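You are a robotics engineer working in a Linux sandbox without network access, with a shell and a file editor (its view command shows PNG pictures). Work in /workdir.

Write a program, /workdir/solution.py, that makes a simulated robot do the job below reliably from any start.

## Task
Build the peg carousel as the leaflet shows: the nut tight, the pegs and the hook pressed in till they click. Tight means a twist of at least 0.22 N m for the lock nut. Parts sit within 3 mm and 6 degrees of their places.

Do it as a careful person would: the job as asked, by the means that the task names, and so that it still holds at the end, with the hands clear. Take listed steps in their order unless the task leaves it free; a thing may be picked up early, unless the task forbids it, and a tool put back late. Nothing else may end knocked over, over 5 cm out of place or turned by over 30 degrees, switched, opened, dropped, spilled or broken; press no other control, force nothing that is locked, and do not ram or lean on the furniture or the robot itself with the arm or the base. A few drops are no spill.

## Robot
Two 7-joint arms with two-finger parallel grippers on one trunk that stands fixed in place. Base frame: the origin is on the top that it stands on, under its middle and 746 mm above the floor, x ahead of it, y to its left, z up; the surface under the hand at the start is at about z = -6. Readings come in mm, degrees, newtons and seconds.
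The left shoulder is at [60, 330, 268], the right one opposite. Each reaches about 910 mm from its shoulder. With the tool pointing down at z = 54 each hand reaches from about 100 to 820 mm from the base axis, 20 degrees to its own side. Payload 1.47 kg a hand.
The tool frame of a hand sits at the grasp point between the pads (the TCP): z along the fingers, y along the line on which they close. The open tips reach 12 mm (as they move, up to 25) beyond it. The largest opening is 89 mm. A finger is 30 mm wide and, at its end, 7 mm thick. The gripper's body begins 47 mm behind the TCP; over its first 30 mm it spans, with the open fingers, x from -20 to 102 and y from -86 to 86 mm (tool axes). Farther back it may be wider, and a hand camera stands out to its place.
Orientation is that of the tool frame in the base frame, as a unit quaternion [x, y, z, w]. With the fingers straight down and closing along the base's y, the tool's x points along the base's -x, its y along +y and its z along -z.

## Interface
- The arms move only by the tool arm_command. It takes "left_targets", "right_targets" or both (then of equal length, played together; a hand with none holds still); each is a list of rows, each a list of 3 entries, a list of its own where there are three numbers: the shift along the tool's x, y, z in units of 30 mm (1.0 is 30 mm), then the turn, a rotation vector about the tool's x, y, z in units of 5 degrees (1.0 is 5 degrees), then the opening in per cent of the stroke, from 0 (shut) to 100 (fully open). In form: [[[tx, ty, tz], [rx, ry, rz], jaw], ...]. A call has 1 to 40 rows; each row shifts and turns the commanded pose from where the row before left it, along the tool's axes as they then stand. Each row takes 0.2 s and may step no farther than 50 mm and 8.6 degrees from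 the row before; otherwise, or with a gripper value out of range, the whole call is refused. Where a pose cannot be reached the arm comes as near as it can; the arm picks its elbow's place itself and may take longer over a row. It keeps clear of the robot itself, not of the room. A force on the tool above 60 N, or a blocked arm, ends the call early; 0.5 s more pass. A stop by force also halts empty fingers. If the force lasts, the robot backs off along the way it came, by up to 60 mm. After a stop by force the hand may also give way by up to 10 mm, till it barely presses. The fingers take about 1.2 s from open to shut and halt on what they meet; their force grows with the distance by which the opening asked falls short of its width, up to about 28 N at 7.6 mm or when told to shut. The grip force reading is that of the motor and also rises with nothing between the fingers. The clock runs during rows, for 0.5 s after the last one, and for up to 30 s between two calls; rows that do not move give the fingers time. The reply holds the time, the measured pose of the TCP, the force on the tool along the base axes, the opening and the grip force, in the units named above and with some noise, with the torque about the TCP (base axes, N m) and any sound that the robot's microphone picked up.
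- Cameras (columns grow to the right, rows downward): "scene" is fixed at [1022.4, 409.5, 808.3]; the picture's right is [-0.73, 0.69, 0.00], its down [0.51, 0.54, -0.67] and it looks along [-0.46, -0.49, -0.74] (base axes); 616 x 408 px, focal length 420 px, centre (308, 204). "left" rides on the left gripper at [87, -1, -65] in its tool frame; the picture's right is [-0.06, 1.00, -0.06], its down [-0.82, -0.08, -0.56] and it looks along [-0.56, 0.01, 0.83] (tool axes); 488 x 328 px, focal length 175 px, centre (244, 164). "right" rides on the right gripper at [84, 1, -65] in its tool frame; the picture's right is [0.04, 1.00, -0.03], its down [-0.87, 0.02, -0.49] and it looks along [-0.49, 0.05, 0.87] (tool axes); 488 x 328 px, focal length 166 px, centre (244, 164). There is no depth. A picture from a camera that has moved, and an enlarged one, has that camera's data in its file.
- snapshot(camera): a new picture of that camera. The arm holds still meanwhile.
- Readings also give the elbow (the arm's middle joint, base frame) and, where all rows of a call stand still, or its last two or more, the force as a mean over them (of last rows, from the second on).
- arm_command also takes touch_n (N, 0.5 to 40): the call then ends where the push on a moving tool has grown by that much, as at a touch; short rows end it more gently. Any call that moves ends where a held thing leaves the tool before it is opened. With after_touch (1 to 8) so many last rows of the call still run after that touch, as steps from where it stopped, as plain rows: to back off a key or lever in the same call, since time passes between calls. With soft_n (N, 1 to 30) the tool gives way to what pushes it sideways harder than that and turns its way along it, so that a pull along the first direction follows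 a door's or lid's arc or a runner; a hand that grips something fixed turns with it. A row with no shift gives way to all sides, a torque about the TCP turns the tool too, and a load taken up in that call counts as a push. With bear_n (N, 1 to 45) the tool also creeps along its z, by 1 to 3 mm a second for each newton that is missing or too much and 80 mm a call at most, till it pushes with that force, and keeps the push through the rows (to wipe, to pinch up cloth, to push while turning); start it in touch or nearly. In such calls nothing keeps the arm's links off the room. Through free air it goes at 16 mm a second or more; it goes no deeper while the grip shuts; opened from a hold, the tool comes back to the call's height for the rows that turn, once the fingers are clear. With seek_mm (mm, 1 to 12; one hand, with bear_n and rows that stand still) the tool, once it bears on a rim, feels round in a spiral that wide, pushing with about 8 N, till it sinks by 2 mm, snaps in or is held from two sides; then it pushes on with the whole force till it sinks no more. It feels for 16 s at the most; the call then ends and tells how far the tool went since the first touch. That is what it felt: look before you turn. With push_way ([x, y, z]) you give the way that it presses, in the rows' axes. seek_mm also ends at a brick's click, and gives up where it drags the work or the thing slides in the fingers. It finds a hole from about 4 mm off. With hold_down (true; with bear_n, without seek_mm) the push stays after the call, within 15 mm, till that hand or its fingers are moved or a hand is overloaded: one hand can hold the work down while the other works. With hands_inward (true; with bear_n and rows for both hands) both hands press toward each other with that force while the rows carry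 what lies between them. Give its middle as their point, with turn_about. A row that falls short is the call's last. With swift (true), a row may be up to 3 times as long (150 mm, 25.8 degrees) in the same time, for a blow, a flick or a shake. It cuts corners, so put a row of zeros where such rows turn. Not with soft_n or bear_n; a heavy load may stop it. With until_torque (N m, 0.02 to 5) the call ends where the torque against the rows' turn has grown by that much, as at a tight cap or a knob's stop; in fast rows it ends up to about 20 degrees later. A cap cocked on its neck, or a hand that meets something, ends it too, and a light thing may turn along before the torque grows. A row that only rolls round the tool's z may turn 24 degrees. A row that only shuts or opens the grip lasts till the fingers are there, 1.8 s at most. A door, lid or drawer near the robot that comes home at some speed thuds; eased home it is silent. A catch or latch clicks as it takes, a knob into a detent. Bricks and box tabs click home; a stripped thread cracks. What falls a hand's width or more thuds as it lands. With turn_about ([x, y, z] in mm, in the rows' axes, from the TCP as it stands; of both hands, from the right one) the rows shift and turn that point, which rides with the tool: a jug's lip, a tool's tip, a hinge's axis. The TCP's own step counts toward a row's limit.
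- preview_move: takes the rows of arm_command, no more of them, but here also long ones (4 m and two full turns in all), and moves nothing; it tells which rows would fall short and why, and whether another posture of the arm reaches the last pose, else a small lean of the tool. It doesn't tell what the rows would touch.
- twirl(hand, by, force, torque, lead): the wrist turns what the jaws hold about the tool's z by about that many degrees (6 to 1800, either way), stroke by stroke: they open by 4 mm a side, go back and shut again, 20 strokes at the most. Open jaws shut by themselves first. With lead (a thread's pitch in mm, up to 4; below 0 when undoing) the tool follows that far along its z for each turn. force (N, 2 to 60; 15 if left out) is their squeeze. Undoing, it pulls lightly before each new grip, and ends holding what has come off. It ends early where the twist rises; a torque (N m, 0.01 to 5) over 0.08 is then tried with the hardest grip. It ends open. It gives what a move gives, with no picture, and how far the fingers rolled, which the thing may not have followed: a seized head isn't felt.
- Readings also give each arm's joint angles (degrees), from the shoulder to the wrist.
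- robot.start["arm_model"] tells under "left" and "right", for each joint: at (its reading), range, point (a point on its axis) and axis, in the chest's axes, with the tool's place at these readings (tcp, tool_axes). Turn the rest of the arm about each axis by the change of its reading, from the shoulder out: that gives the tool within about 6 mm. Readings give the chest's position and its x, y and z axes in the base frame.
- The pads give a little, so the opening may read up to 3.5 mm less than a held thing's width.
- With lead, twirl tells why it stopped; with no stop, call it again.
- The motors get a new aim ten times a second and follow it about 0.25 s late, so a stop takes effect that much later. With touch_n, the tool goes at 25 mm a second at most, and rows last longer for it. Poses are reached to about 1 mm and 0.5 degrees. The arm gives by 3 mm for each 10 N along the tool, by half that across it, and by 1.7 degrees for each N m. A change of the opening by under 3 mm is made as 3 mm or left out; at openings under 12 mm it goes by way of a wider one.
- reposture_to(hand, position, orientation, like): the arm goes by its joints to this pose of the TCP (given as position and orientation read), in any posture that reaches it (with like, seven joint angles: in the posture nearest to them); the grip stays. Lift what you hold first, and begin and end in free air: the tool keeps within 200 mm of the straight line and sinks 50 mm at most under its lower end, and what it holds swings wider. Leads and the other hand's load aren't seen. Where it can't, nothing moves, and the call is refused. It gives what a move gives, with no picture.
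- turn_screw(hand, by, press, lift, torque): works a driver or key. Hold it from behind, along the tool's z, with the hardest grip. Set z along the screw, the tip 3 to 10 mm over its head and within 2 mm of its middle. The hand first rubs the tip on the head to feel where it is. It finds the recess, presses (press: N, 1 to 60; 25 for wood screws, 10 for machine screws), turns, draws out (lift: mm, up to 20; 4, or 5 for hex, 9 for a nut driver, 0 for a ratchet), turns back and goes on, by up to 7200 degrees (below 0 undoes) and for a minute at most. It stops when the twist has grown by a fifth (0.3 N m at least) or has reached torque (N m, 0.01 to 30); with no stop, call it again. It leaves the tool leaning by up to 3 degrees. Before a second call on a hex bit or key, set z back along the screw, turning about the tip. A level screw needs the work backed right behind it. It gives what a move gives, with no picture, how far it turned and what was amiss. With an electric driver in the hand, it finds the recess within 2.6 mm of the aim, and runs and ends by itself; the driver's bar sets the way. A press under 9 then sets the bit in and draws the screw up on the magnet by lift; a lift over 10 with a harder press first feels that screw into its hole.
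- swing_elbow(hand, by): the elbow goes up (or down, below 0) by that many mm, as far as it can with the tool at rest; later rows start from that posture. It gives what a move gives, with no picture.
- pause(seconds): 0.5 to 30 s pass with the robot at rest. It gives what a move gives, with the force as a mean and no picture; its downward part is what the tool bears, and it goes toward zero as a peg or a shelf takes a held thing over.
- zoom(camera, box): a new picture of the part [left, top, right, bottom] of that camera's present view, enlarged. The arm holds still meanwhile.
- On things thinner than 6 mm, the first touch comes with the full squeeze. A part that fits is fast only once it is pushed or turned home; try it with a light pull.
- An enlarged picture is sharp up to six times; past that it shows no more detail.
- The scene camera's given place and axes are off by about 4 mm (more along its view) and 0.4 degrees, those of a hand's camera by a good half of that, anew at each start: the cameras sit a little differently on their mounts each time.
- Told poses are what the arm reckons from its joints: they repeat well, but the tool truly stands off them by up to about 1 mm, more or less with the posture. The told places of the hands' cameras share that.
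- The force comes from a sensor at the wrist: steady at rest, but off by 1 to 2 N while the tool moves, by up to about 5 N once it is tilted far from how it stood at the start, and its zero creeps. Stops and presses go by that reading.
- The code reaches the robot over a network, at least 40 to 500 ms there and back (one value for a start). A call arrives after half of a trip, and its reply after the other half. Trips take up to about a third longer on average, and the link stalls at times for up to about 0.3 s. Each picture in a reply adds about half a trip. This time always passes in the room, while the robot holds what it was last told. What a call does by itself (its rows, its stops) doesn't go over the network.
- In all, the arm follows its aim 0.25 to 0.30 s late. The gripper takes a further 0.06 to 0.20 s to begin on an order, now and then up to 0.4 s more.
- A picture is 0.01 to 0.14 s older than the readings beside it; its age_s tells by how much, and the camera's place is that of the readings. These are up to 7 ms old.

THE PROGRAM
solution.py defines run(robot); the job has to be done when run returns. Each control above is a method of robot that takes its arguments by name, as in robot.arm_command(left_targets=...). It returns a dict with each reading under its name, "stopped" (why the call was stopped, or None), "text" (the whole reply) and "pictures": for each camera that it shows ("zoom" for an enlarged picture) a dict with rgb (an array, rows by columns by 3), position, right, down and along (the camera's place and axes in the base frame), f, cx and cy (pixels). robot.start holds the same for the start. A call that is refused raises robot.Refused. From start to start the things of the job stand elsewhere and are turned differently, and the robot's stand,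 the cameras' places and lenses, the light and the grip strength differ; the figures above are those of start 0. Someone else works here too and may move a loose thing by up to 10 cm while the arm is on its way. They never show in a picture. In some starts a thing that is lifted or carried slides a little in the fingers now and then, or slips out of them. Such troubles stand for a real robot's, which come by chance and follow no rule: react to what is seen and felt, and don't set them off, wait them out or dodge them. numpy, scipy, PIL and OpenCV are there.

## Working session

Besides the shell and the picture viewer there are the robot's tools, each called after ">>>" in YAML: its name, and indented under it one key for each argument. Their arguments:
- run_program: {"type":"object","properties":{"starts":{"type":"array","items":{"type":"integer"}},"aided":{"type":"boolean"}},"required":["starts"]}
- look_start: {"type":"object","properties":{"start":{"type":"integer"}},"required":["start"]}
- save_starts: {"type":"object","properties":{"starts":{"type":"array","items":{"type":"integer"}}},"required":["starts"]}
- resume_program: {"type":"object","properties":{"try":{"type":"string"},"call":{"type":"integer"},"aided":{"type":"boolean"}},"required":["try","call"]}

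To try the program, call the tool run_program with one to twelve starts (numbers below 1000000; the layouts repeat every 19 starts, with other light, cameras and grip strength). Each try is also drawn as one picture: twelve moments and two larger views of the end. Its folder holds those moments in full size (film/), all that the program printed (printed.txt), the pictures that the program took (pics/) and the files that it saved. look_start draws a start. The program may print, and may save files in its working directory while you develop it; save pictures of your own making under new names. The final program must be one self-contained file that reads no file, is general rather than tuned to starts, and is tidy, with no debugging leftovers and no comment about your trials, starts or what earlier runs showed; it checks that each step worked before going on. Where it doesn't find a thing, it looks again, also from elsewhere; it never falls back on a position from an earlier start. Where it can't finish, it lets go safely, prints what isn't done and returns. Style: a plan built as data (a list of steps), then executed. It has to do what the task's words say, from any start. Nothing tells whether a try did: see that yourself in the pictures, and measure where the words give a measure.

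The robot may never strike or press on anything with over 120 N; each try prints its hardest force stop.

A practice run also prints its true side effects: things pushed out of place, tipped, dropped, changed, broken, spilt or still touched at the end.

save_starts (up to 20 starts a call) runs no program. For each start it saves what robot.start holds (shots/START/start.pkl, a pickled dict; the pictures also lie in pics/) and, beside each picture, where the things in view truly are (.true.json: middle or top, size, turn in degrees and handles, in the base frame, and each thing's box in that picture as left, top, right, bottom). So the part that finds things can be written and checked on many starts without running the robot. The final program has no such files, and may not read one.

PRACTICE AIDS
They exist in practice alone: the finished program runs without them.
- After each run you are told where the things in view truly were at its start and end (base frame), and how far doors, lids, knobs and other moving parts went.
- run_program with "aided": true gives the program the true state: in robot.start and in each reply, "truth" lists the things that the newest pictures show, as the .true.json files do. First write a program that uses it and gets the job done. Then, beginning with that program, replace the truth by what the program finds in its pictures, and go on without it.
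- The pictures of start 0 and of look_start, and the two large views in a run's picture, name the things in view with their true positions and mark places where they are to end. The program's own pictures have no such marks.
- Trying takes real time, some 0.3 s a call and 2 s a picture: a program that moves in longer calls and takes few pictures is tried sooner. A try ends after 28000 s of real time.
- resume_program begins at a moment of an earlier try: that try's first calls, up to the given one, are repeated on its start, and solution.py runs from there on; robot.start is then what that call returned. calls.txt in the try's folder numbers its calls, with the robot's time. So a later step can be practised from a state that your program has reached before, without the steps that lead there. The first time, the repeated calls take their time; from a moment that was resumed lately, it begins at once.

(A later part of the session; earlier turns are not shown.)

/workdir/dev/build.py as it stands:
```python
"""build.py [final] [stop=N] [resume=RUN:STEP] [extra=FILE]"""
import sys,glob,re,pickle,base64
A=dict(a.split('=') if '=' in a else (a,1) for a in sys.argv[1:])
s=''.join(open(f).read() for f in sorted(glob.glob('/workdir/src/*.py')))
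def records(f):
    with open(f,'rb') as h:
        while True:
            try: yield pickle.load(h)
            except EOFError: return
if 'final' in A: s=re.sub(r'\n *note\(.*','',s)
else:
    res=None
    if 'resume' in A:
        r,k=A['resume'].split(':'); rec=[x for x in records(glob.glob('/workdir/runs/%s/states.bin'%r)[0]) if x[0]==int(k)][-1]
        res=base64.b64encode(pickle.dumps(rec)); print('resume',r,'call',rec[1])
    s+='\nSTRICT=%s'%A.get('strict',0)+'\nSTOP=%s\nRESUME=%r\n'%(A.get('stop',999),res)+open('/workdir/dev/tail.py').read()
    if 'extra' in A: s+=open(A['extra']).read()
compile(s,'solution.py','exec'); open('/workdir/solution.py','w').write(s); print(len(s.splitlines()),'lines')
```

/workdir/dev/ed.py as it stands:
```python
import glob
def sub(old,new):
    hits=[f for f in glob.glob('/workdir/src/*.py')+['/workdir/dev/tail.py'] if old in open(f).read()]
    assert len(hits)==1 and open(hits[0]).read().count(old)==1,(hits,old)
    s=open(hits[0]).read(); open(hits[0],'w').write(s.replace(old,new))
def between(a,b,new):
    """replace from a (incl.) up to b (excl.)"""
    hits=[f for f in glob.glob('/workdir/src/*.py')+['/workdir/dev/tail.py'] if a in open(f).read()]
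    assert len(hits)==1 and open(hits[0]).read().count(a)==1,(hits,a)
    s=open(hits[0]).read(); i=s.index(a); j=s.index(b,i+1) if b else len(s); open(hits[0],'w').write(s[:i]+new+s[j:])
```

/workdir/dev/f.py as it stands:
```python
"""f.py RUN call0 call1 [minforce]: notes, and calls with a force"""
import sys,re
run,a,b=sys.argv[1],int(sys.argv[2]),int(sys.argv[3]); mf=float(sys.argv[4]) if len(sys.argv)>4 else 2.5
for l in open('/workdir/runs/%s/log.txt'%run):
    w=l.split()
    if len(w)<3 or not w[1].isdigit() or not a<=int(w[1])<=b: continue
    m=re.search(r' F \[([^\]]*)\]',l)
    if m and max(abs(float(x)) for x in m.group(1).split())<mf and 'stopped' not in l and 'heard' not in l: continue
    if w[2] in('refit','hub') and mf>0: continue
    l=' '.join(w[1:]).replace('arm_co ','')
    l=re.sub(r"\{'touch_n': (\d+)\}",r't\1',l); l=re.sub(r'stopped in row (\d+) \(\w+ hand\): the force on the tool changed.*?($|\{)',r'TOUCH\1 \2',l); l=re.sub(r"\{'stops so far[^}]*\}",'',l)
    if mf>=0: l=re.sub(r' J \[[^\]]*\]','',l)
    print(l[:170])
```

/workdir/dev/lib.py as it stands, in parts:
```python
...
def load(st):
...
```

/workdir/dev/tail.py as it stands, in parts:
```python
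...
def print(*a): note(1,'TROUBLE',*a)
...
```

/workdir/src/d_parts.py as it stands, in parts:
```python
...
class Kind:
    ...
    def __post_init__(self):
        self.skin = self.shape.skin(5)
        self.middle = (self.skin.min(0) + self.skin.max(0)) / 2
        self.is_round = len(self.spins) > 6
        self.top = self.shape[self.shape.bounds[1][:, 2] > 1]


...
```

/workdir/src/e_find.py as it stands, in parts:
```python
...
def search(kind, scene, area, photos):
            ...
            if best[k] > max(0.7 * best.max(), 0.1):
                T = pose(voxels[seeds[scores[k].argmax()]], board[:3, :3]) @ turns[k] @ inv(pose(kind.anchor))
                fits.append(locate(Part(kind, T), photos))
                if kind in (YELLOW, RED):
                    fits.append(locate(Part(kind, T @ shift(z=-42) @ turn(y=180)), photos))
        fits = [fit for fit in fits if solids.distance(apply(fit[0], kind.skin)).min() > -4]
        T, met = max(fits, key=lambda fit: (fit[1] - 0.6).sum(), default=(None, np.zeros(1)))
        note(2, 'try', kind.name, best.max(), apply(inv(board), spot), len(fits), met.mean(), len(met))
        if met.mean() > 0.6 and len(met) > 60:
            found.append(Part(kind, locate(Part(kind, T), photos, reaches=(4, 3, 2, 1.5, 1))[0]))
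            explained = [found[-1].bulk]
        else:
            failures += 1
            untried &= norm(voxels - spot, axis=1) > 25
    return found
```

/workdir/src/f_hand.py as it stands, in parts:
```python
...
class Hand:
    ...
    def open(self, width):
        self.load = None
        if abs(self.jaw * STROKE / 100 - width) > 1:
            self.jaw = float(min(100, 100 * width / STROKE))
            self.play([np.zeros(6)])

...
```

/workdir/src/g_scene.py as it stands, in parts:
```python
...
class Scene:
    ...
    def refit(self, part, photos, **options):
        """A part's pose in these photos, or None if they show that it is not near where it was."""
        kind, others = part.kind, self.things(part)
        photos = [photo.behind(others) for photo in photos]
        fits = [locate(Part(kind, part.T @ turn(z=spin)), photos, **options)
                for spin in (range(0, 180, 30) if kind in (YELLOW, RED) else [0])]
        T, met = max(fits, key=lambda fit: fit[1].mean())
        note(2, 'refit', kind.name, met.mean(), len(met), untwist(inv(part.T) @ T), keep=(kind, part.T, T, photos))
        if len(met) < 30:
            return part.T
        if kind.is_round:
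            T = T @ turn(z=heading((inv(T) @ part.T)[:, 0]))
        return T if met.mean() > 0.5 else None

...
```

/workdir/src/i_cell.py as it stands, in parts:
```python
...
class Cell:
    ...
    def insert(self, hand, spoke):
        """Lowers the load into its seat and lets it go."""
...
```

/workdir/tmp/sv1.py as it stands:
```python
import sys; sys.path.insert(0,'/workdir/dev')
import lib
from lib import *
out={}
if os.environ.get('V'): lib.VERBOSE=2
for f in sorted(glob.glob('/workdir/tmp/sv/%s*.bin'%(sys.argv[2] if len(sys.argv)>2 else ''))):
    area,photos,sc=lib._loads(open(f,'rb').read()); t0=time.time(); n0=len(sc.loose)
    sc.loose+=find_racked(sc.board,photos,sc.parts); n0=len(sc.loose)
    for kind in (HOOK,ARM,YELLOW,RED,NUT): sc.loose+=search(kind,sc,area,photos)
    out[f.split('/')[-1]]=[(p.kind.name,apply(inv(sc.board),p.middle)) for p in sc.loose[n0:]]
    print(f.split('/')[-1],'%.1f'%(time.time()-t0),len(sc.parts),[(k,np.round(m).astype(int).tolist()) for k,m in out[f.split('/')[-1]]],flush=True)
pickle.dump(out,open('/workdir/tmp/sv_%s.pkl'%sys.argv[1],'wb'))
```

```bash
cd /workdir && export OMP_NUM_THREADS=1 OPENBLAS_NUM_THREADS=1 && python - <<'E'
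import re,glob,numpy as np
for kind in ('yellow peg','red peg','hook','lock nut'):
    R=[]
    for f in glob.glob('runs/02[05]*/log.txt')+glob.glob('runs/019*/log.txt'):
        for m in re.finditer(r' (\d+) +refit %s (\S+) (\d+) \[(.*?)\] #(\d+)'%kind,open(f).read()):
            R.append((float(m[2]),int(m[3]),m[4],f[5:-8],m[1],m[5]))
    print(kind,np.histogram([r[0] for r in R],np.arange(0,1.01,.1))[0],sum(r[1]<30 for r in R))
    for r in sorted(R):
        if .25<r[0]<.62: print('   ',r)
E
grep -E "STEP 1[78]|TROUBLE|take |handover|try yellow peg 0.[4-9]" runs/025_start74/log.txt | awk '$2>490 && $2<600' | cut -c6-150 | sed 's/  */ /g' | head -12;  python dev/f.py 025_start74 498 523 0 | cut -c1-150; grep -h -B1 "slipped" runs/0{17,19,20,25}_*/log.txt | grep -v "^--" | cut -c6-90 | sed 's/  */ /g'
```

```text
yellow peg [ 16   3   0   0   0   2   2  19 201 638] 3
    (0.57, 517, '-22.9 0.93 2.91 -0.14 -7.27 0.79', '019_start11', '303', '94')
    (0.58, 295, '-0.59 6.46 13.6 1.58 -0.02 90.4', '019_start17', '751', '292')
red peg [  8   1   0   1   0   0   0  11 169 789] 0
    (0.37, 247, '-1.32 5.70 -0.21 -0.17 -7.88 144.6', '020_start47', '649', '225')
hook [ 5  1  4  2  0  0  1 27 86 87] 0
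    (0.27, 436, '-2.27 9.15 6.88 -4.86 15.9 6.17', '020_start50', '882', '363')
    (0.28, 443, '-3.93 4.35 6.28 23.4 1.75 -29.5', '020_start43', '838', '349')
    (0.28, 899, '-16.7 8.63 -7.52 0.01 29.9 5.18', '019_start6', '433', '118')
    (0.32, 446, '-1.92 -12.4 4.04 -4.27 8.72 -4.41', '025_start74', '913', '358')
    (0.35, 439, '-1.25 -8.00 -3.52 3.12 -4.58 18.3', '020_start48', '861', '347')
lock nut [  0   1   0   0   0   0   0   5  50 102] 0
 513 take yellow peg [200.2 58.4 -21.0] left cost 1.97 w 20 36 tilt 0.00 2 1 truth [-0.06 0.10 -0.10]
 522 TROUBLE set in yellow peg 5: the yellow peg slipped out of the fingers
 534 try yellow peg 0.69 [76.0 19.0 -16.0] 17 0.87 367
 542 take hook [257.0 -113.6 -17.3] left cost 0.77 w 6 22 tilt 0.09 2 1
 558 TROUBLE set in yellow peg 5: a hook lay in the way of the yellow peg
 563 take yellow peg [277.4 -71.8 -51.7] left cost 4.09 w 8 16 tilt 15.00 2 3 truth [0.45 0.87 -0.36]
 573 handover [160.0 -90.0 70.0] [-0.30 -0.92 -0.25] [0.28 0.34 -0.90] 0.88
498 repost l 0 [578.5 9.00 192.2] F [-0.10 -0.20 0.10] Tz 0.01 w 19.50
499 l 1 t5 [577.4 7.40 173.9] F [-0.50 -0.40 0.30] Tz 0.01 w 19.50
501 refit yellow peg 0.83 243 [0.46 0.67 -0.24 0.15 0.02 119.7] #167
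501 refit arm 0.84 106 [-0.01 -0.11 0.00 0.00 -0.00 -0.20] #168
501 refit arm 0.95 145 [0.03 -0.20 -0.00 0.00 -0.00 -0.21] #169
501 refit arm 0.96 137 [0.12 -0.06 0.00 0.00 -0.00 0.15] #170
501 refit arm 0.81 385 [-0.11 0.09 -0.00 -0.00 0.00 0.47] #171
501 refit arm 0.90 370 [0.19 0.08 0.00 0.00 -0.00 0.22] #172
501 refit arm 0.88 229 [0.09 0.09 0.00 0.00 -0.00 0.12] #173
502 l 1 t4 [578.6 7.70 159.2] F [-0.30 -0.70 0.40] Tz 0.00 w 19.50
503 l 1 t4 [578.6 7.30 159.7] F [-0.30 -0.60 0.20] Tz 0.00 w 19.50
504 l 1 t4 [578.6 7.40 159.6] F [-0.20 -0.50 0.60] Tz 0.01 w 19.50
505 l 1 t4 [577.4 8.00 160.3] F [-0.20 -0.40 0.40] Tz 0.01 w 19.50
506 l 2 t4 [578.0 7.50 106.0] F [-0.10 -0.50 1.80] Tz 0.01 w 19.20 TOUCH2 
506 lowered 3.58 [-0.08 -0.20] [-0.10 -0.50 1.80]
507 l 5 {'bear_n': 9} [578.9 7.20 105.6] F [-2.10 0.80 9.50] Tz 0.01 w 19.20
507 sought 3.17 [0.95 -0.51]
508 l 24 {'bear_n': 14} [580.5 5.70 105.5] F [-1.90 1.40 15.4] Tz 0.00 w 19.20
508 wiggled 3.07 [2.67 -2.03]
509 l 1 [580.3 5.80 105.8] F [-0.10 -0.40 0.30] Tz 0.01 w 28.00
510 l 3 t14 [577.1 9.30 175.2] F [-0.20 -0.10 0.20] Tz 0.00 w 28.50
511 l 1 t14 [577.5 7.60 186.9] F [0.10 -0.30 0.50] Tz 0.00 w 28.50
513 refit yellow peg 0.94 141 [0.05 -1.97 -0.02 1.55 -0.53 30.1] #174
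513 refit arm 0.91 195 [-0.10 -0.12 0.00 0.00 -0.00 -1.71] #175
513 refit arm 0.94 207 [0.09 -0.03 -0.00 0.00 0.00 -1.72] #176
513 refit arm 0.89 80 [-0.04 -0.21 0.00 0.00 -0.00 -1.44] #177
513 refit arm 0.89 230 [0.18 -0.37 -0.00 0.00 0.00 -2.25] #178
513 refit arm 0.94 204 [-0.06 -0.74 0.00 0.00 0.00 -2.54] #179
513 refit arm 0.85 187 [0.02 -0.62 -0.00 0.00 -0.00 -2.31] #180
513 ==== STEP 16 set in yellow peg 5 t 877.60
513 take yellow peg [200.2 58.4 -21.0] left cost 1.97 w 20 36 tilt 0.00 2 1 truth [-0.06 0.10 -0.10]
514 repost l 0 [465.3 181.0 164.7] F [0.10 -0.50 0.30] Tz 0.01 w 28.50
515 l 1 [465.6 180.8 164.7] F [0.10 -0.60 0.10] Tz 0.01 w 36.00
516 refit yellow peg 1.00 71 [-0.60 0.31 -0.00 -0.00 -0.00 90.0] #181
517 l 2 t5 [465.0 178.9 94.1] F [0.20 -0.40 0.20] Tz 0.01 w 36.00
518 l 1 t5 [465.9 179.5 94.4] F [-0.10 -0.40 0.40] Tz 0.01 w 36.00
519 l 1 t5 [465.4 180.2 94.2] F [0.10 -0.60 0.20] Tz 0.01 w 36.50
520 l 1 [464.5 179.6 94.3] F [0.00 -0.90 0.30] Tz 0.00 w 19.20
521 l 2 t14 [465.5 180.1 164.8] F [0.00 -0.70 0.00] Tz 0.01 w 19.20
522 repost l 0 [456.3 21.1 192.6] F [-0.20 -0.70 0.20] Tz 0.00 w 0.00 stopped (left hand): the held thing left the tool; the commanded pose is now the
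522 TROUBLE set in yellow peg 5: the yellow peg slipped out of the fingers
523 repost l 0 [576.3 279.3 325.1] F [0.70 0.40 0.40] Tz -0.03 w 0.00
1364 repost r 0 [418.0 -91.1 151.9] F [1.20 -2.50 -0.30] Tz -0.03 w 0.00 J [35
1364 TROUBLE set in red peg 2: the red peg slipped out of the fingers
 613 arm_co l 2 {'touch_n': 14} [362.3 336.8 143.5] F [-0.50 -0.10 -0.40] Tz -0
 613 TROUBLE set in yellow peg 6: the yellow peg slipped out of the fingers
 519 
 519 TROUBLE set in yellow peg 6: the red peg slipped out of the fingers
 125 
 125 TROUBLE set in arm 3: the arm slipped out of the fingers
 905 
 905 TROUBLE free what lies under the rack: the arm slipped out of the fingers
 618 
 618 TROUBLE free what lies under the rack: the arm slipped out of the fingers
 841 
 841 TROUBLE set the hook on: the hook slipped out of the fingers
 278 
 278 TROUBLE set in arm 6: the arm slipped out of the fingers
1115 
1115 TROUBLE set the hook on: the hook slipped out of the fingers
 504 
 504 TROUBLE set in yellow peg 4: the yellow peg slipped out of the fingers
 522 
 522 TROUBLE set in yellow peg 5: the yellow peg slipped out of the fingers
```

```bash
cd /workdir && export OMP_NUM_THREADS=1 OPENBLAS_NUM_THREADS=1 && python - <<'E'
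import sys; sys.path.insert(0,'dev')
from ed import *
sub('''        self.is_round = len(self.spins) > 6
''','''        self.is_round = len(self.spins) > 6
        self.proof = 0.5 if self.colour == "yellow" else 0.6   # the share of its outline that must show
''')
sub('if met.mean() > 0.6 and len(met) > 60:','if met.mean() > kind.proof and len(met) > 60:')
sub('return T if met.mean() > 0.5 else None','return T if met.mean() > kind.proof - 0.1 else None')
E
python tmp/sv1.py new2 > tmp/sv_new2.txt; python - <<'E'
import pickle,numpy as np
a,b=[pickle.load(open('/workdir/tmp/sv_%s.pkl'%n,'rb')) for n in('new','new2')]
for k in a:
    for x,y,t in((a,b,'lost'),(b,a,'gained')):
        for n,m in x[k]:
            if not any(n==n2 and np.linalg.norm(m-m2)<4 for n2,m2 in y[k]): print(k,t,n,m.round())
print(len(a),len(b))
E
python dev/build.py
```

```text
019_start17_000.bin lost yellow peg [245. -40. -48.]
019_start17_000.bin gained yellow peg [248. -37. -53.]
019_start6_122.bin lost yellow peg [266. 104.  16.]
019_start6_122.bin gained yellow peg [294. -32.  -5.]
019_start6_122.bin gained yellow peg [271. 105.   9.]
019_start6_122.bin gained yellow peg [300.  59.  27.]
019_start6_122.bin gained yellow peg [343. 102.  -3.]
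019_start6_133.bin lost yellow peg [309. -10.  -4.]
019_start6_133.bin gained yellow peg [310. -11.  -7.]
019_start6_136.bin lost yellow peg [318. 105. -21.]
019_start6_136.bin gained yellow peg [320.  96.  29.]
106 106
2258 lines
```

>>> run_program:
  starts: [58,63,71,75,59,93,83,86,88,92]
  aided: true

```text
start 58: the program ran to its end; ended at 1763 s after 1132 calls; force stops 0; side effects: none; picture: runs/027_start58/film.png
truly, at the start (base frame, mm): carousel arm middle [586.0, -306.0, 19.0], turned 86.0 degrees; carousel arm middle [687.0, -115.0, 1.0], turned 109.0 degrees; carousel arm middle [544.0, -245.0, 17.0], turned 81.0 degrees; carousel arm middle [503.0, -238.0, 17.0], turned 81.0 degrees; carousel arm middle [555.0, -136.0, 7.0], turned 16.0 degrees; carousel arm middle [420.0, -225.0, 17.0], turned 81.0 degrees; hanging peg middle [628.0, 193.0, 41.0], turned 174.0 degrees; hanging peg middle [553.0, 303.0, 41.0], turned 66.0 degrees; hanging peg middle [492.0, 216.0, 41.0], turned -50.0 degrees; hanging peg middle [670.0, 217.0, 10.0], turned 2.0 degrees; hanging peg middle [771.0, 276.0, -2.0], turned 176.0 degrees; hanging peg middle [499.0, 168.0, 10.0], turned 177.0 degrees; hanging peg middle [465.0, 314.0, 5.0], turned -173.0 degrees; hanging peg middle [538.0, 208.0, 41.0], turned 22.0 degrees; hanging peg middle [695.0, 273.0, 10.0], turned 83.0 degrees; hanging peg middle [598.0, 296.0, 41.0], turned -159.0 degrees
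truly, at the end (base frame, mm): carousel arm middle [509.0, 49.0, 59.0], turned 140.0 degrees; carousel arm middle [633.0, 27.0, 59.0], turned 20.0 degrees; carousel arm middle [620.0, -45.0, 59.0], turned -40.0 degrees; carousel arm middle [496.0, -23.0, 59.0], turned -160.0 degrees; carousel arm middle [577.0, 73.0, 59.0], turned 80.0 degrees; carousel arm middle [551.0, -70.0, 59.0], turned -100.0 degrees; hanging peg middle [498.0, -22.0, 50.0], turned 142.0 degrees; hanging peg middle [511.0, 47.0, 50.0], turned 20.0 degrees; hanging peg middle [630.0, 26.0, 50.0], turned -103.0 degrees; hanging peg middle [576.0, 71.0, 50.0], turned -92.0 degrees; hanging peg middle [552.0, -67.0, 50.0], turned 87.0 degrees; hanging peg middle [618.0, -43.0, 50.0], turned -29.0 degrees; hanging peg middle [544.0, -113.0, 50.0], turned -49.0 degrees; hanging peg middle [584.0, 116.0, 49.0], turned 35.0 degrees; hanging peg middle [653.0, -73.0, 50.0], turned 19.0 degrees; hanging peg middle [476.0, 77.0, 50.0], turned -176.0 degrees
end 2448 s 1132 calls

start 63: the program ran to its end; ended at 1998 s after 1240 calls; force stops 0; side effects: none; picture: runs/027_start63/film.png
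truly, at the start (base frame, mm): carousel arm middle [552.0, -433.0, 18.0], turned 69.0 degrees; carousel arm middle [505.0, -371.0, 20.0], turned 75.0 degrees; carousel arm middle [508.0, -249.0, 10.0], turned 163.0 degrees; carousel arm middle [301.0, -437.0, 5.0], turned -3.0 degrees; carousel arm middle [415.0, -418.0, 19.0], turned 3.0 degrees; carousel arm middle [398.0, -205.0, 10.0], turned 98.0 degrees; hanging peg middle [469.0, 150.0, 44.0], turned 68.0 degrees; hanging peg middle [591.0, 68.0, 44.0], turned -111.0 degrees; hanging peg middle [526.0, 184.0, 44.0], turned 24.0 degrees; hanging peg middle [482.0, 196.0, 44.0], turned 74.0 degrees; hanging peg middle [615.0, 161.0, 44.0], turned 134.0 degrees; hanging peg middle [658.0, 67.0, 13.0], turned -124.0 degrees; hanging peg middle [546.0, 80.0, 44.0], turned 139.0 degrees; hanging peg middle [502.0, 91.0, 44.0], turned -155.0 degrees; hanging peg middle [567.0, 31.0, 13.0], turned 165.0 degrees; hanging peg middle [599.0, 119.0, 13.0], turned 112.0 degrees
truly, at the end (base frame, mm): carousel arm middle [460.0, -62.0, 62.0], turned 131.0 degrees; carousel arm middle [483.0, -186.0, 62.0], turned -109.0 degrees; carousel arm middle [555.0, -173.0, 62.0], turned -49.0 degrees; carousel arm middle [533.0, -49.0, 62.0], turned 70.0 degrees; carousel arm middle [579.0, -104.0, 62.0], turned 11.0 degrees; carousel arm middle [436.0, -131.0, 62.0], turned -169.0 degrees; hanging peg middle [577.0, -105.0, 52.0], turned 51.0 degrees; hanging peg middle [553.0, -171.0, 52.0], turned -71.0 degrees; hanging peg middle [532.0, -52.0, 52.0], turned 36.0 degrees; hanging peg middle [462.0, -64.0, 52.0], turned 24.0 degrees; hanging peg middle [439.0, -130.0, 52.0], turned 68.0 degrees; hanging peg middle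 [484.0, -184.0, 52.0], turned 0.0 degrees; hanging peg middle [622.0, -96.0, 52.0], turned 149.0 degrees; hanging peg middle [548.0, -8.0, 52.0], turned -174.0 degrees; hanging peg middle [583.0, -206.0, 52.0], turned 61.0 degrees; hanging peg middle [469.0, -227.0, 52.0], turned 90.0 degrees
end 2942 s 1240 calls

start 71: the program ran to its end; ended at 1744 s after 1039 calls; force stops 0; side effects: none; picture: runs/027_start71/film.png
truly, at the start (base frame, mm): carousel arm middle [640.0, 50.0, 5.0], turned 26.0 degrees; carousel arm middle [622.0, -79.0, 17.0], turned 104.0 degrees; carousel arm middle [708.0, -114.0, 8.0], turned -22.0 degrees; carousel arm middle [541.0, -99.0, 17.0], turned 104.0 degrees; carousel arm middle [464.0, -209.0, 1.0], turned 21.0 degrees; carousel arm middle [449.0, -74.0, 17.0], turned 46.0 degrees; hanging peg middle [432.0, 383.0, 42.0], turned -51.0 degrees; hanging peg middle [372.0, 276.0, 10.0], turned -177.0 degrees; hanging peg middle [399.0, 326.0, 42.0], turned 79.0 degrees; hanging peg middle [530.0, 418.0, 10.0], turned 162.0 degrees; hanging peg middle [466.0, 441.0, 42.0], turned 86.0 degrees; hanging peg middle [388.0, 372.0, 42.0], turned 41.0 degrees; hanging peg middle [332.0, 408.0, 42.0], turned -79.0 degrees; hanging peg middle [354.0, 315.0, 42.0], turned 104.0 degrees; hanging peg middle [477.0, 394.0, 42.0], turned 137.0 degrees; hanging peg middle [559.0, 327.0, 10.0], turned 4.0 degrees
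truly, at the end (base frame, mm): carousel arm middle [559.0, 193.0, 59.0], turned 41.0 degrees; carousel arm middle [518.0, 74.0, 59.0], turned -79.0 degrees; carousel arm middle [490.0, 217.0, 59.0], turned 101.0 degrees; carousel arm middle [573.0, 122.0, 59.0], turned -20.0 degrees; carousel arm middle [449.0, 99.0, 59.0], turned -139.0 degrees; carousel arm middle [435.0, 170.0, 59.0], turned 161.0 degrees; hanging peg middle [557.0, 192.0, 50.0], turned -67.0 degrees; hanging peg middle [570.0, 123.0, 50.0], turned -148.0 degrees; hanging peg middle [438.0, 169.0, 50.0], turned 75.0 degrees; hanging peg middle [517.0, 77.0, 50.0], turned 100.0 degrees; hanging peg middle [451.0, 100.0, 50.0], turned 51.0 degrees; hanging peg middle [491.0, 214.0, 50.0], turned 40.0 degrees; hanging peg middle [482.0, 260.0, 50.0], turned -80.0 degrees; hanging peg middle [592.0, 222.0, 50.0], turned 56.0 degrees; hanging peg middle [416.0, 70.0, 50.0], turned 72.0 degrees; hanging peg middle [526.0, 32.0, 50.0], turned 112.0 degrees
end 2511 s 1039 calls

start 75: the program ran to its end; ended at 1680 s after 1007 calls; force stops 0; side effects: none; picture: runs/027_start75/film.png
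truly, at the start (base frame, mm): carousel arm middle [649.0, -289.0, 26.0], turned 91.0 degrees; carousel arm middle [676.0, -139.0, 10.0], turned -165.0 degrees; carousel arm middle [578.0, -239.0, 26.0], turned -114.0 degrees; carousel arm middle [470.0, -195.0, 16.0], turned 170.0 degrees; carousel arm middle [481.0, -293.0, 26.0], turned 91.0 degrees; carousel arm middle [439.0, -293.0, 26.0], turned 91.0 degrees; hanging peg middle [429.0, 201.0, 50.0], turned 24.0 degrees; hanging peg middle [474.0, 250.0, 50.0], turned -62.0 degrees; hanging peg middle [520.0, 251.0, 50.0], turned -170.0 degrees; hanging peg middle [522.0, 155.0, 50.0], turned 1.0 degrees; hanging peg middle [566.0, 252.0, 50.0], turned -145.0 degrees; hanging peg middle [604.0, 218.0, 19.0], turned 124.0 degrees; hanging peg middle [476.0, 154.0, 50.0], turned 25.0 degrees; hanging peg middle [600.0, 252.0, 19.0], turned -108.0 degrees; hanging peg middle [364.0, 127.0, 7.0], turned -1.0 degrees; hanging peg middle [428.0, 249.0, 50.0], turned 22.0 degrees
truly, at the end (base frame, mm): carousel arm middle [540.0, -118.0, 68.0], turned -90.0 degrees; carousel arm middle [477.0, -8.0, 68.0], turned 149.0 degrees; carousel arm middle [541.0, 28.0, 68.0], turned 89.0 degrees; carousel arm middle [603.0, -9.0, 68.0], turned 30.0 degrees; carousel arm middle [603.0, -82.0, 68.0], turned -30.0 degrees; carousel arm middle [476.0, -81.0, 68.0], turned -151.0 degrees; hanging peg middle [479.0, -80.0, 59.0], turned 37.0 degrees; hanging peg middle [541.0, 25.0, 59.0], turned -110.0 degrees; hanging peg middle [480.0, -9.0, 59.0], turned 142.0 degrees; hanging peg middle [601.0, -11.0, 59.0], turned -15.0 degrees; hanging peg middle [600.0, -81.0, 59.0], turned 137.0 degrees; hanging peg middle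 [540.0, -115.0, 59.0], turned -96.0 degrees; hanging peg middle [542.0, 71.0, 59.0], turned 37.0 degrees; hanging peg middle [439.0, -102.0, 59.0], turned -55.0 degrees; hanging peg middle [640.0, -104.0, 59.0], turned -81.0 degrees; hanging peg middle [641.0, 12.0, 58.0], turned 36.0 degrees
end 2373 s 1007 calls

start 59: the program ran to its end; ended at 1631 s after 978 calls; force stops 0; side effects: none; picture: runs/027_start59/film.png
truly, at the start (base frame, mm): carousel arm middle [563.0, -134.0, 25.0], turned -98.0 degrees; carousel arm middle [516.0, -100.0, 25.0], turned 77.0 degrees; carousel arm middle [475.0, -91.0, 25.0], turned 77.0 degrees; carousel arm middle [457.0, 9.0, 16.0], turned -19.0 degrees; carousel arm middle [393.0, -72.0, 25.0], turned 77.0 degrees; carousel arm middle [352.0, -63.0, 25.0], turned 77.0 degrees; hanging peg middle [552.0, 398.0, 50.0], turned 172.0 degrees; hanging peg middle [518.0, 455.0, 50.0], turned -153.0 degrees; hanging peg middle [452.0, 372.0, 50.0], turned 109.0 degrees; hanging peg middle [542.0, 351.0, 50.0], turned -13.0 degrees; hanging peg middle [608.0, 435.0, 50.0], turned 1.0 degrees; hanging peg middle [645.0, 338.0, 19.0], turned -134.0 degrees; hanging peg middle [449.0, 492.0, 18.0], turned 77.0 degrees; hanging peg middle [587.0, 341.0, 50.0], turned -106.0 degrees; hanging peg middle [636.0, 407.0, 19.0], turned -151.0 degrees; hanging peg middle [594.0, 306.0, 19.0], turned -128.0 degrees
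truly, at the end (base frame, mm): carousel arm middle [533.0, 223.0, 67.0], turned 72.0 degrees; carousel arm middle [489.0, 84.0, 67.0], turned -107.0 degrees; carousel arm middle [559.0, 100.0, 67.0], turned -48.0 degrees; carousel arm middle [461.0, 207.0, 67.0], turned 133.0 degrees; carousel arm middle [439.0, 137.0, 67.0], turned -168.0 degrees; carousel arm middle [582.0, 169.0, 67.0], turned 12.0 degrees; hanging peg middle [463.0, 205.0, 58.0], turned 122.0 degrees; hanging peg middle [532.0, 220.0, 58.0], turned -156.0 degrees; hanging peg middle [442.0, 138.0, 58.0], turned 44.0 degrees; hanging peg middle [579.0, 168.0, 58.0], turned -17.0 degrees; hanging peg middle [557.0, 102.0, 58.0], turned -63.0 degrees; hanging peg middle [489.0, 86.0, 58.0], turned -6.0 degrees; hanging peg middle [476.0, 42.0, 58.0], turned 10.0 degrees; hanging peg middle [397.0, 128.0, 58.0], turned -170.0 degrees; hanging peg middle [546.0, 264.0, 58.0], turned 13.0 degrees; hanging peg middle [588.0, 68.0, 58.0], turned 121.0 degrees
end 2343 s 978 calls

start 93: the program ran to its end; ended at 2019 s after 1023 calls; force stops 0; side effects: none; picture: runs/027_start93/film.png
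truly, at the start (base frame, mm): carousel arm middle [610.0, -273.0, 21.0], turned 88.0 degrees; carousel arm middle [568.0, -271.0, 21.0], turned 88.0 degrees; carousel arm middle [494.0, -203.0, 16.0], turned 98.0 degrees; carousel arm middle [633.0, -163.0, 6.0], turned 28.0 degrees; carousel arm middle [439.0, -257.0, 20.0], turned 138.0 degrees; carousel arm middle [391.0, -320.0, 21.0], turned 77.0 degrees; hanging peg middle [466.0, 180.0, 45.0], turned 58.0 degrees; hanging peg middle [565.0, 222.0, 14.0], turned -73.0 degrees; hanging peg middle [516.0, 274.0, 45.0], turned 19.0 degrees; hanging peg middle [514.0, 226.0, 45.0], turned -4.0 degrees; hanging peg middle [424.0, 277.0, 45.0], turned 10.0 degrees; hanging peg middle [600.0, 175.0, 14.0], turned -120.0 degrees; hanging peg middle [562.0, 272.0, 45.0], turned -133.0 degrees; hanging peg middle [420.0, 181.0, 45.0], turned -84.0 degrees; hanging peg middle [396.0, 147.0, 14.0], turned -75.0 degrees; hanging peg middle [422.0, 229.0, 45.0], turned -1.0 degrees
truly, at the end (base frame, mm): carousel arm middle [508.0, -95.0, 63.0], turned -97.0 degrees; carousel arm middle [576.0, -66.0, 63.0], turned -36.0 degrees; carousel arm middle [450.0, -51.0, 63.0], turned -157.0 degrees; carousel arm middle [525.0, 50.0, 63.0], turned 84.0 degrees; carousel arm middle [584.0, 6.0, 63.0], turned 23.0 degrees; carousel arm middle [459.0, 21.0, 63.0], turned 143.0 degrees; hanging peg middle [461.0, 20.0, 53.0], turned 23.0 degrees; hanging peg middle [525.0, 47.0, 53.0], turned 167.0 degrees; hanging peg middle [581.0, 5.0, 53.0], turned 15.0 degrees; hanging peg middle [452.0, -50.0, 53.0], turned -8.0 degrees; hanging peg middle [573.0, -64.0, 53.0], turned 20.0 degrees; hanging peg middle [508.0, -92.0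, 53.0], turned -33.0 degrees; hanging peg middle [410.0, -68.0, 53.0], turned 147.0 degrees; hanging peg middle [624.0, 22.0, 53.0], turned -148.0 degrees; hanging peg middle [610.0, -91.0, 53.0], turned 42.0 degrees; hanging peg middle [424.0, 47.0, 53.0], turned -37.0 degrees
end 2834 s 1023 calls

start 83: the program ran to its end; ended at 1762 s after 1115 calls; force stops 0; side effects: none; picture: runs/027_start83/film.png
truly, at the start (base frame, mm): carousel arm middle [702.0, -79.0, 3.0], turned 134.0 degrees; carousel arm middle [701.0, -236.0, 9.0], turned 171.0 degrees; carousel arm middle [600.0, -139.0, 19.0], turned 99.0 degrees; carousel arm middle [558.0, -145.0, 19.0], turned 99.0 degrees; carousel arm middle [532.0, -28.0, 10.0], turned 30.0 degrees; carousel arm middle [450.0, -210.0, 6.0], turned -91.0 degrees; hanging peg middle [445.0, 337.0, 44.0], turned -6.0 degrees; hanging peg middle [407.0, 283.0, 44.0], turned -106.0 degrees; hanging peg middle [453.0, 290.0, 44.0], turned -69.0 degrees; hanging peg middle [498.0, 297.0, 44.0], turned -160.0 degrees; hanging peg middle [483.0, 392.0, 44.0], turned 66.0 degrees; hanging peg middle [536.0, 351.0, 44.0], turned 29.0 degrees; hanging peg middle [392.0, 377.0, 44.0], turned -6.0 degrees; hanging peg middle [438.0, 385.0, 44.0], turned -42.0 degrees; hanging peg middle [400.0, 330.0, 44.0], turned 108.0 degrees; hanging peg middle [529.0, 399.0, 44.0], turned 45.0 degrees
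truly, at the end (base frame, mm): carousel arm middle [475.0, 129.0, 61.0], turned 158.0 degrees; carousel arm middle [532.0, 174.0, 61.0], turned 98.0 degrees; carousel arm middle [553.0, 30.0, 61.0], turned -82.0 degrees; carousel arm middle [610.0, 74.0, 61.0], turned -22.0 degrees; carousel arm middle [600.0, 146.0, 61.0], turned 38.0 degrees; carousel arm middle [485.0, 57.0, 61.0], turned -142.0 degrees; hanging peg middle [533.0, 171.0, 52.0], turned -3.0 degrees; hanging peg middle [607.0, 75.0, 52.0], turned -122.0 degrees; hanging peg middle [478.0, 128.0, 52.0], turned -87.0 degrees; hanging peg middle [487.0, 58.0, 52.0], turned 168.0 degrees; hanging peg middle [598.0, 145.0, 52.0], turned 5.0 degrees; hanging peg middle [552.0, 32.0, 52.0], turned 11.0 degrees; hanging peg middle [634.0, 173.0, 52.0], turned 23.0 degrees; hanging peg middle [435.0, 146.0, 52.0], turned -58.0 degrees; hanging peg middle [451.0, 30.0, 52.0], turned 30.0 degrees; hanging peg middle [650.0, 58.0, 52.0], turned -27.0 degrees
end 2586 s 1115 calls

start 86: the program ran to its end; ended at 1699 s after 933 calls; force stops 0; side effects: none; picture: runs/027_start86/film.png
truly, at the start (base frame, mm): carousel arm middle [568.0, -237.0, 24.0], turned 79.0 degrees; carousel arm middle [527.0, -229.0, 24.0], turned 79.0 degrees; carousel arm middle [485.0, -221.0, 24.0], turned 79.0 degrees; carousel arm middle [444.0, -213.0, 24.0], turned 79.0 degrees; carousel arm middle [403.0, -206.0, 24.0], turned 79.0 degrees; carousel arm middle [362.0, -198.0, 24.0], turned 79.0 degrees; hanging peg middle [582.0, 215.0, 49.0], turned -7.0 degrees; hanging peg middle [510.0, 326.0, 49.0], turned 39.0 degrees; hanging peg middle [546.0, 270.0, 49.0], turned -164.0 degrees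; hanging peg middle [537.0, 223.0, 49.0], turned 180.0 degrees; hanging peg middle [464.0, 335.0, 49.0], turned 70.0 degrees; hanging peg middle [634.0, 298.0, 17.0], turned -99.0 degrees; hanging peg middle [600.0, 309.0, 49.0], turned -30.0 degrees; hanging peg middle [438.0, 202.0, 17.0], turned 139.0 degrees; hanging peg middle [651.0, 222.0, 17.0], turned 13.0 degrees; hanging peg middle [492.0, 232.0, 49.0], turned -78.0 degrees
truly, at the end (base frame, mm): carousel arm middle [495.0, -45.0, 66.0], turned -104.0 degrees; carousel arm middle [564.0, -25.0, 66.0], turned -44.0 degrees; carousel arm middle [442.0, 6.0, 66.0], turned -164.0 degrees; carousel arm middle [582.0, 45.0, 66.0], turned 16.0 degrees; carousel arm middle [460.0, 76.0, 66.0], turned 136.0 degrees; carousel arm middle [530.0, 96.0, 66.0], turned 76.0 degrees; hanging peg middle [495.0, -42.0, 57.0], turned -26.0 degrees; hanging peg middle [462.0, 74.0, 57.0], turned 21.0 degrees; hanging peg middle [580.0, 45.0, 57.0], turned 179.0 degrees; hanging peg middle [445.0, 6.0, 57.0], turned 177.0 degrees; hanging peg middle [562.0, -23.0, 57.0], turned 52.0 degrees; hanging peg middle [529.0, 93.0, 57.0], turned 171.0 degrees; hanging peg middle [401.0, -6.0, 56.0], turned -49.0 degrees; hanging peg middle [595.0, -55.0, 56.0], turned -73.0 degrees; hanging peg middle [484.0, -87.0, 56.0], turned -68.0 degrees; hanging peg middle [540.0, 138.0, 56.0], turned -106.0 degrees
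end 2399 s 933 calls

start 88: the program ran to its end; ended at 1815 s after 1039 calls; force stops 0; side effects: none; picture: runs/027_start88/film.png
truly, at the start (base frame, mm): carousel arm middle [566.0, -296.0, 22.0], turned 81.0 degrees; carousel arm middle [525.0, -290.0, 22.0], turned 81.0 degrees; carousel arm middle [593.0, -193.0, 9.0], turned -12.0 degrees; carousel arm middle [442.0, -277.0, 22.0], turned 81.0 degrees; carousel arm middle [401.0, -270.0, 22.0], turned 81.0 degrees; carousel arm middle [359.0, -263.0, 22.0], turned 81.0 degrees; hanging peg middle [483.0, 217.0, 47.0], turned 18.0 degrees; hanging peg middle [536.0, 258.0, 47.0], turned -85.0 degrees; hanging peg middle [623.0, 252.0, 16.0], turned -179.0 degrees; hanging peg middle [613.0, 210.0, 16.0], turned -15.0 degrees; hanging peg middle [647.0, 159.0, 16.0], turned -91.0 degrees; hanging peg middle [566.0, 156.0, 47.0], turned -97.0 degrees; hanging peg middle [403.0, 271.0, 10.0], turned -177.0 degrees; hanging peg middle [366.0, 152.0, 3.0], turned -7.0 degrees; hanging peg middle [438.0, 225.0, 47.0], turned 137.0 degrees; hanging peg middle [574.0, 203.0, 47.0], turned -4.0 degrees
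truly, at the end (base frame, mm): carousel arm middle [485.0, -107.0, 64.0], turned -104.0 degrees; carousel arm middle [555.0, -87.0, 64.0], turned -44.0 degrees; carousel arm middle [521.0, 34.0, 64.0], turned 76.0 degrees; carousel arm middle [433.0, -56.0, 64.0], turned -165.0 degrees; carousel arm middle [573.0, -17.0, 64.0], turned 16.0 degrees; carousel arm middle [451.0, 14.0, 64.0], turned 136.0 degrees; hanging peg middle [570.0, -18.0, 55.0], turned -45.0 degrees; hanging peg middle [435.0, -55.0, 55.0], turned -122.0 degrees; hanging peg middle [453.0, 12.0, 55.0], turned 166.0 degrees; hanging peg middle [520.0, 31.0, 55.0], turned 0.0 degrees; hanging peg middle [485.0, -105.0, 55.0], turned 175.0 degrees; hanging peg middle [553.0, -86.0, 55.0], turned -87.0 degrees; hanging peg middle [586.0, -117.0, 55.0], turned -114.0 degrees; hanging peg middle [474.0, -149.0, 55.0], turned 49.0 degrees; hanging peg middle [615.0, -6.0, 55.0], turned 178.0 degrees; hanging peg middle [391.0, -67.0, 55.0], turned -71.0 degrees
end 2603 s 1039 calls

start 92: the program ran to its end; ended at 1458 s after 993 calls; force stops 0; side effects: none; picture: runs/027_start92/film.png
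truly, at the start (base frame, mm): carousel arm middle [550.0, -342.0, 22.0], turned 85.0 degrees; carousel arm middle [508.0, -338.0, 22.0], turned 85.0 degrees; carousel arm middle [466.0, -334.0, 22.0], turned 85.0 degrees; carousel arm middle [504.0, -432.0, 8.0], turned 2.0 degrees; carousel arm middle [400.0, -221.0, 12.0], turned -32.0 degrees; carousel arm middle [340.0, -322.0, 22.0], turned 85.0 degrees; hanging peg middle [388.0, 170.0, 46.0], turned -78.0 degrees; hanging peg middle [484.0, 209.0, 46.0], turned 121.0 degrees; hanging peg middle [429.0, 118.0, 46.0], turned 87.0 degrees; hanging peg middle [480.0, 161.0, 46.0], turned 169.0 degrees; hanging peg middle [600.0, 110.0, 15.0], turned -118.0 degrees; hanging peg middle [623.0, 175.0, 15.0], turned 98.0 degrees; hanging peg middle [392.0, 218.0, 46.0], turned -179.0 degrees; hanging peg middle [525.0, 63.0, 15.0], turned -9.0 degrees; hanging peg middle [438.0, 213.0, 46.0], turned 156.0 degrees; hanging peg middle [434.0, 165.0, 46.0], turned 168.0 degrees
truly, at the end (base frame, mm): carousel arm middle [461.0, -159.0, 64.0], turned -97.0 degrees; carousel arm middle [528.0, -131.0, 64.0], turned -37.0 degrees; carousel arm middle [403.0, -116.0, 64.0], turned -156.0 degrees; carousel arm middle [478.0, -15.0, 64.0], turned 84.0 degrees; carousel arm middle [411.0, -43.0, 64.0], turned 144.0 degrees; carousel arm middle [537.0, -59.0, 64.0], turned 23.0 degrees; hanging peg middle [406.0, -115.0, 54.0], turned -140.0 degrees; hanging peg middle [413.0, -45.0, 54.0], turned 60.0 degrees; hanging peg middle [477.0, -17.0, 54.0], turned 103.0 degrees; hanging peg middle [534.0, -60.0, 54.0], turned -177.0 degrees; hanging peg middle [461.0, -157.0, 54.0], turned -7.0 degrees; hanging peg middle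 [525.0, -129.0, 54.0], turned 142.0 degrees; hanging peg middle [363.0, -134.0, 54.0], turned 180.0 degrees; hanging peg middle [456.0, -202.0, 54.0], turned -11.0 degrees; hanging peg middle [482.0, 28.0, 54.0], turned 142.0 degrees; hanging peg middle [376.0, -18.0, 54.0], turned 122.0 degrees
end 2089 s 993 calls
```

```bash
cd /workdir && ls runs | tail -12 && wc -l src/*.py
```

```text
025_start75
026_start73
027_start58
027_start59
027_start63
027_start71
027_start75
027_start83
027_start86
027_start88
027_start92
027_start93
   137 src/a_base.py
   170 src/b_shapes.py
   198 src/c_photo.py
   155 src/d_parts.py
   178 src/e_find.py
   238 src/f_hand.py
   124 src/g_scene.py
   406 src/h_plan.py
   523 src/i_cell.py
    57 src/j_run.py
  2186 total
```

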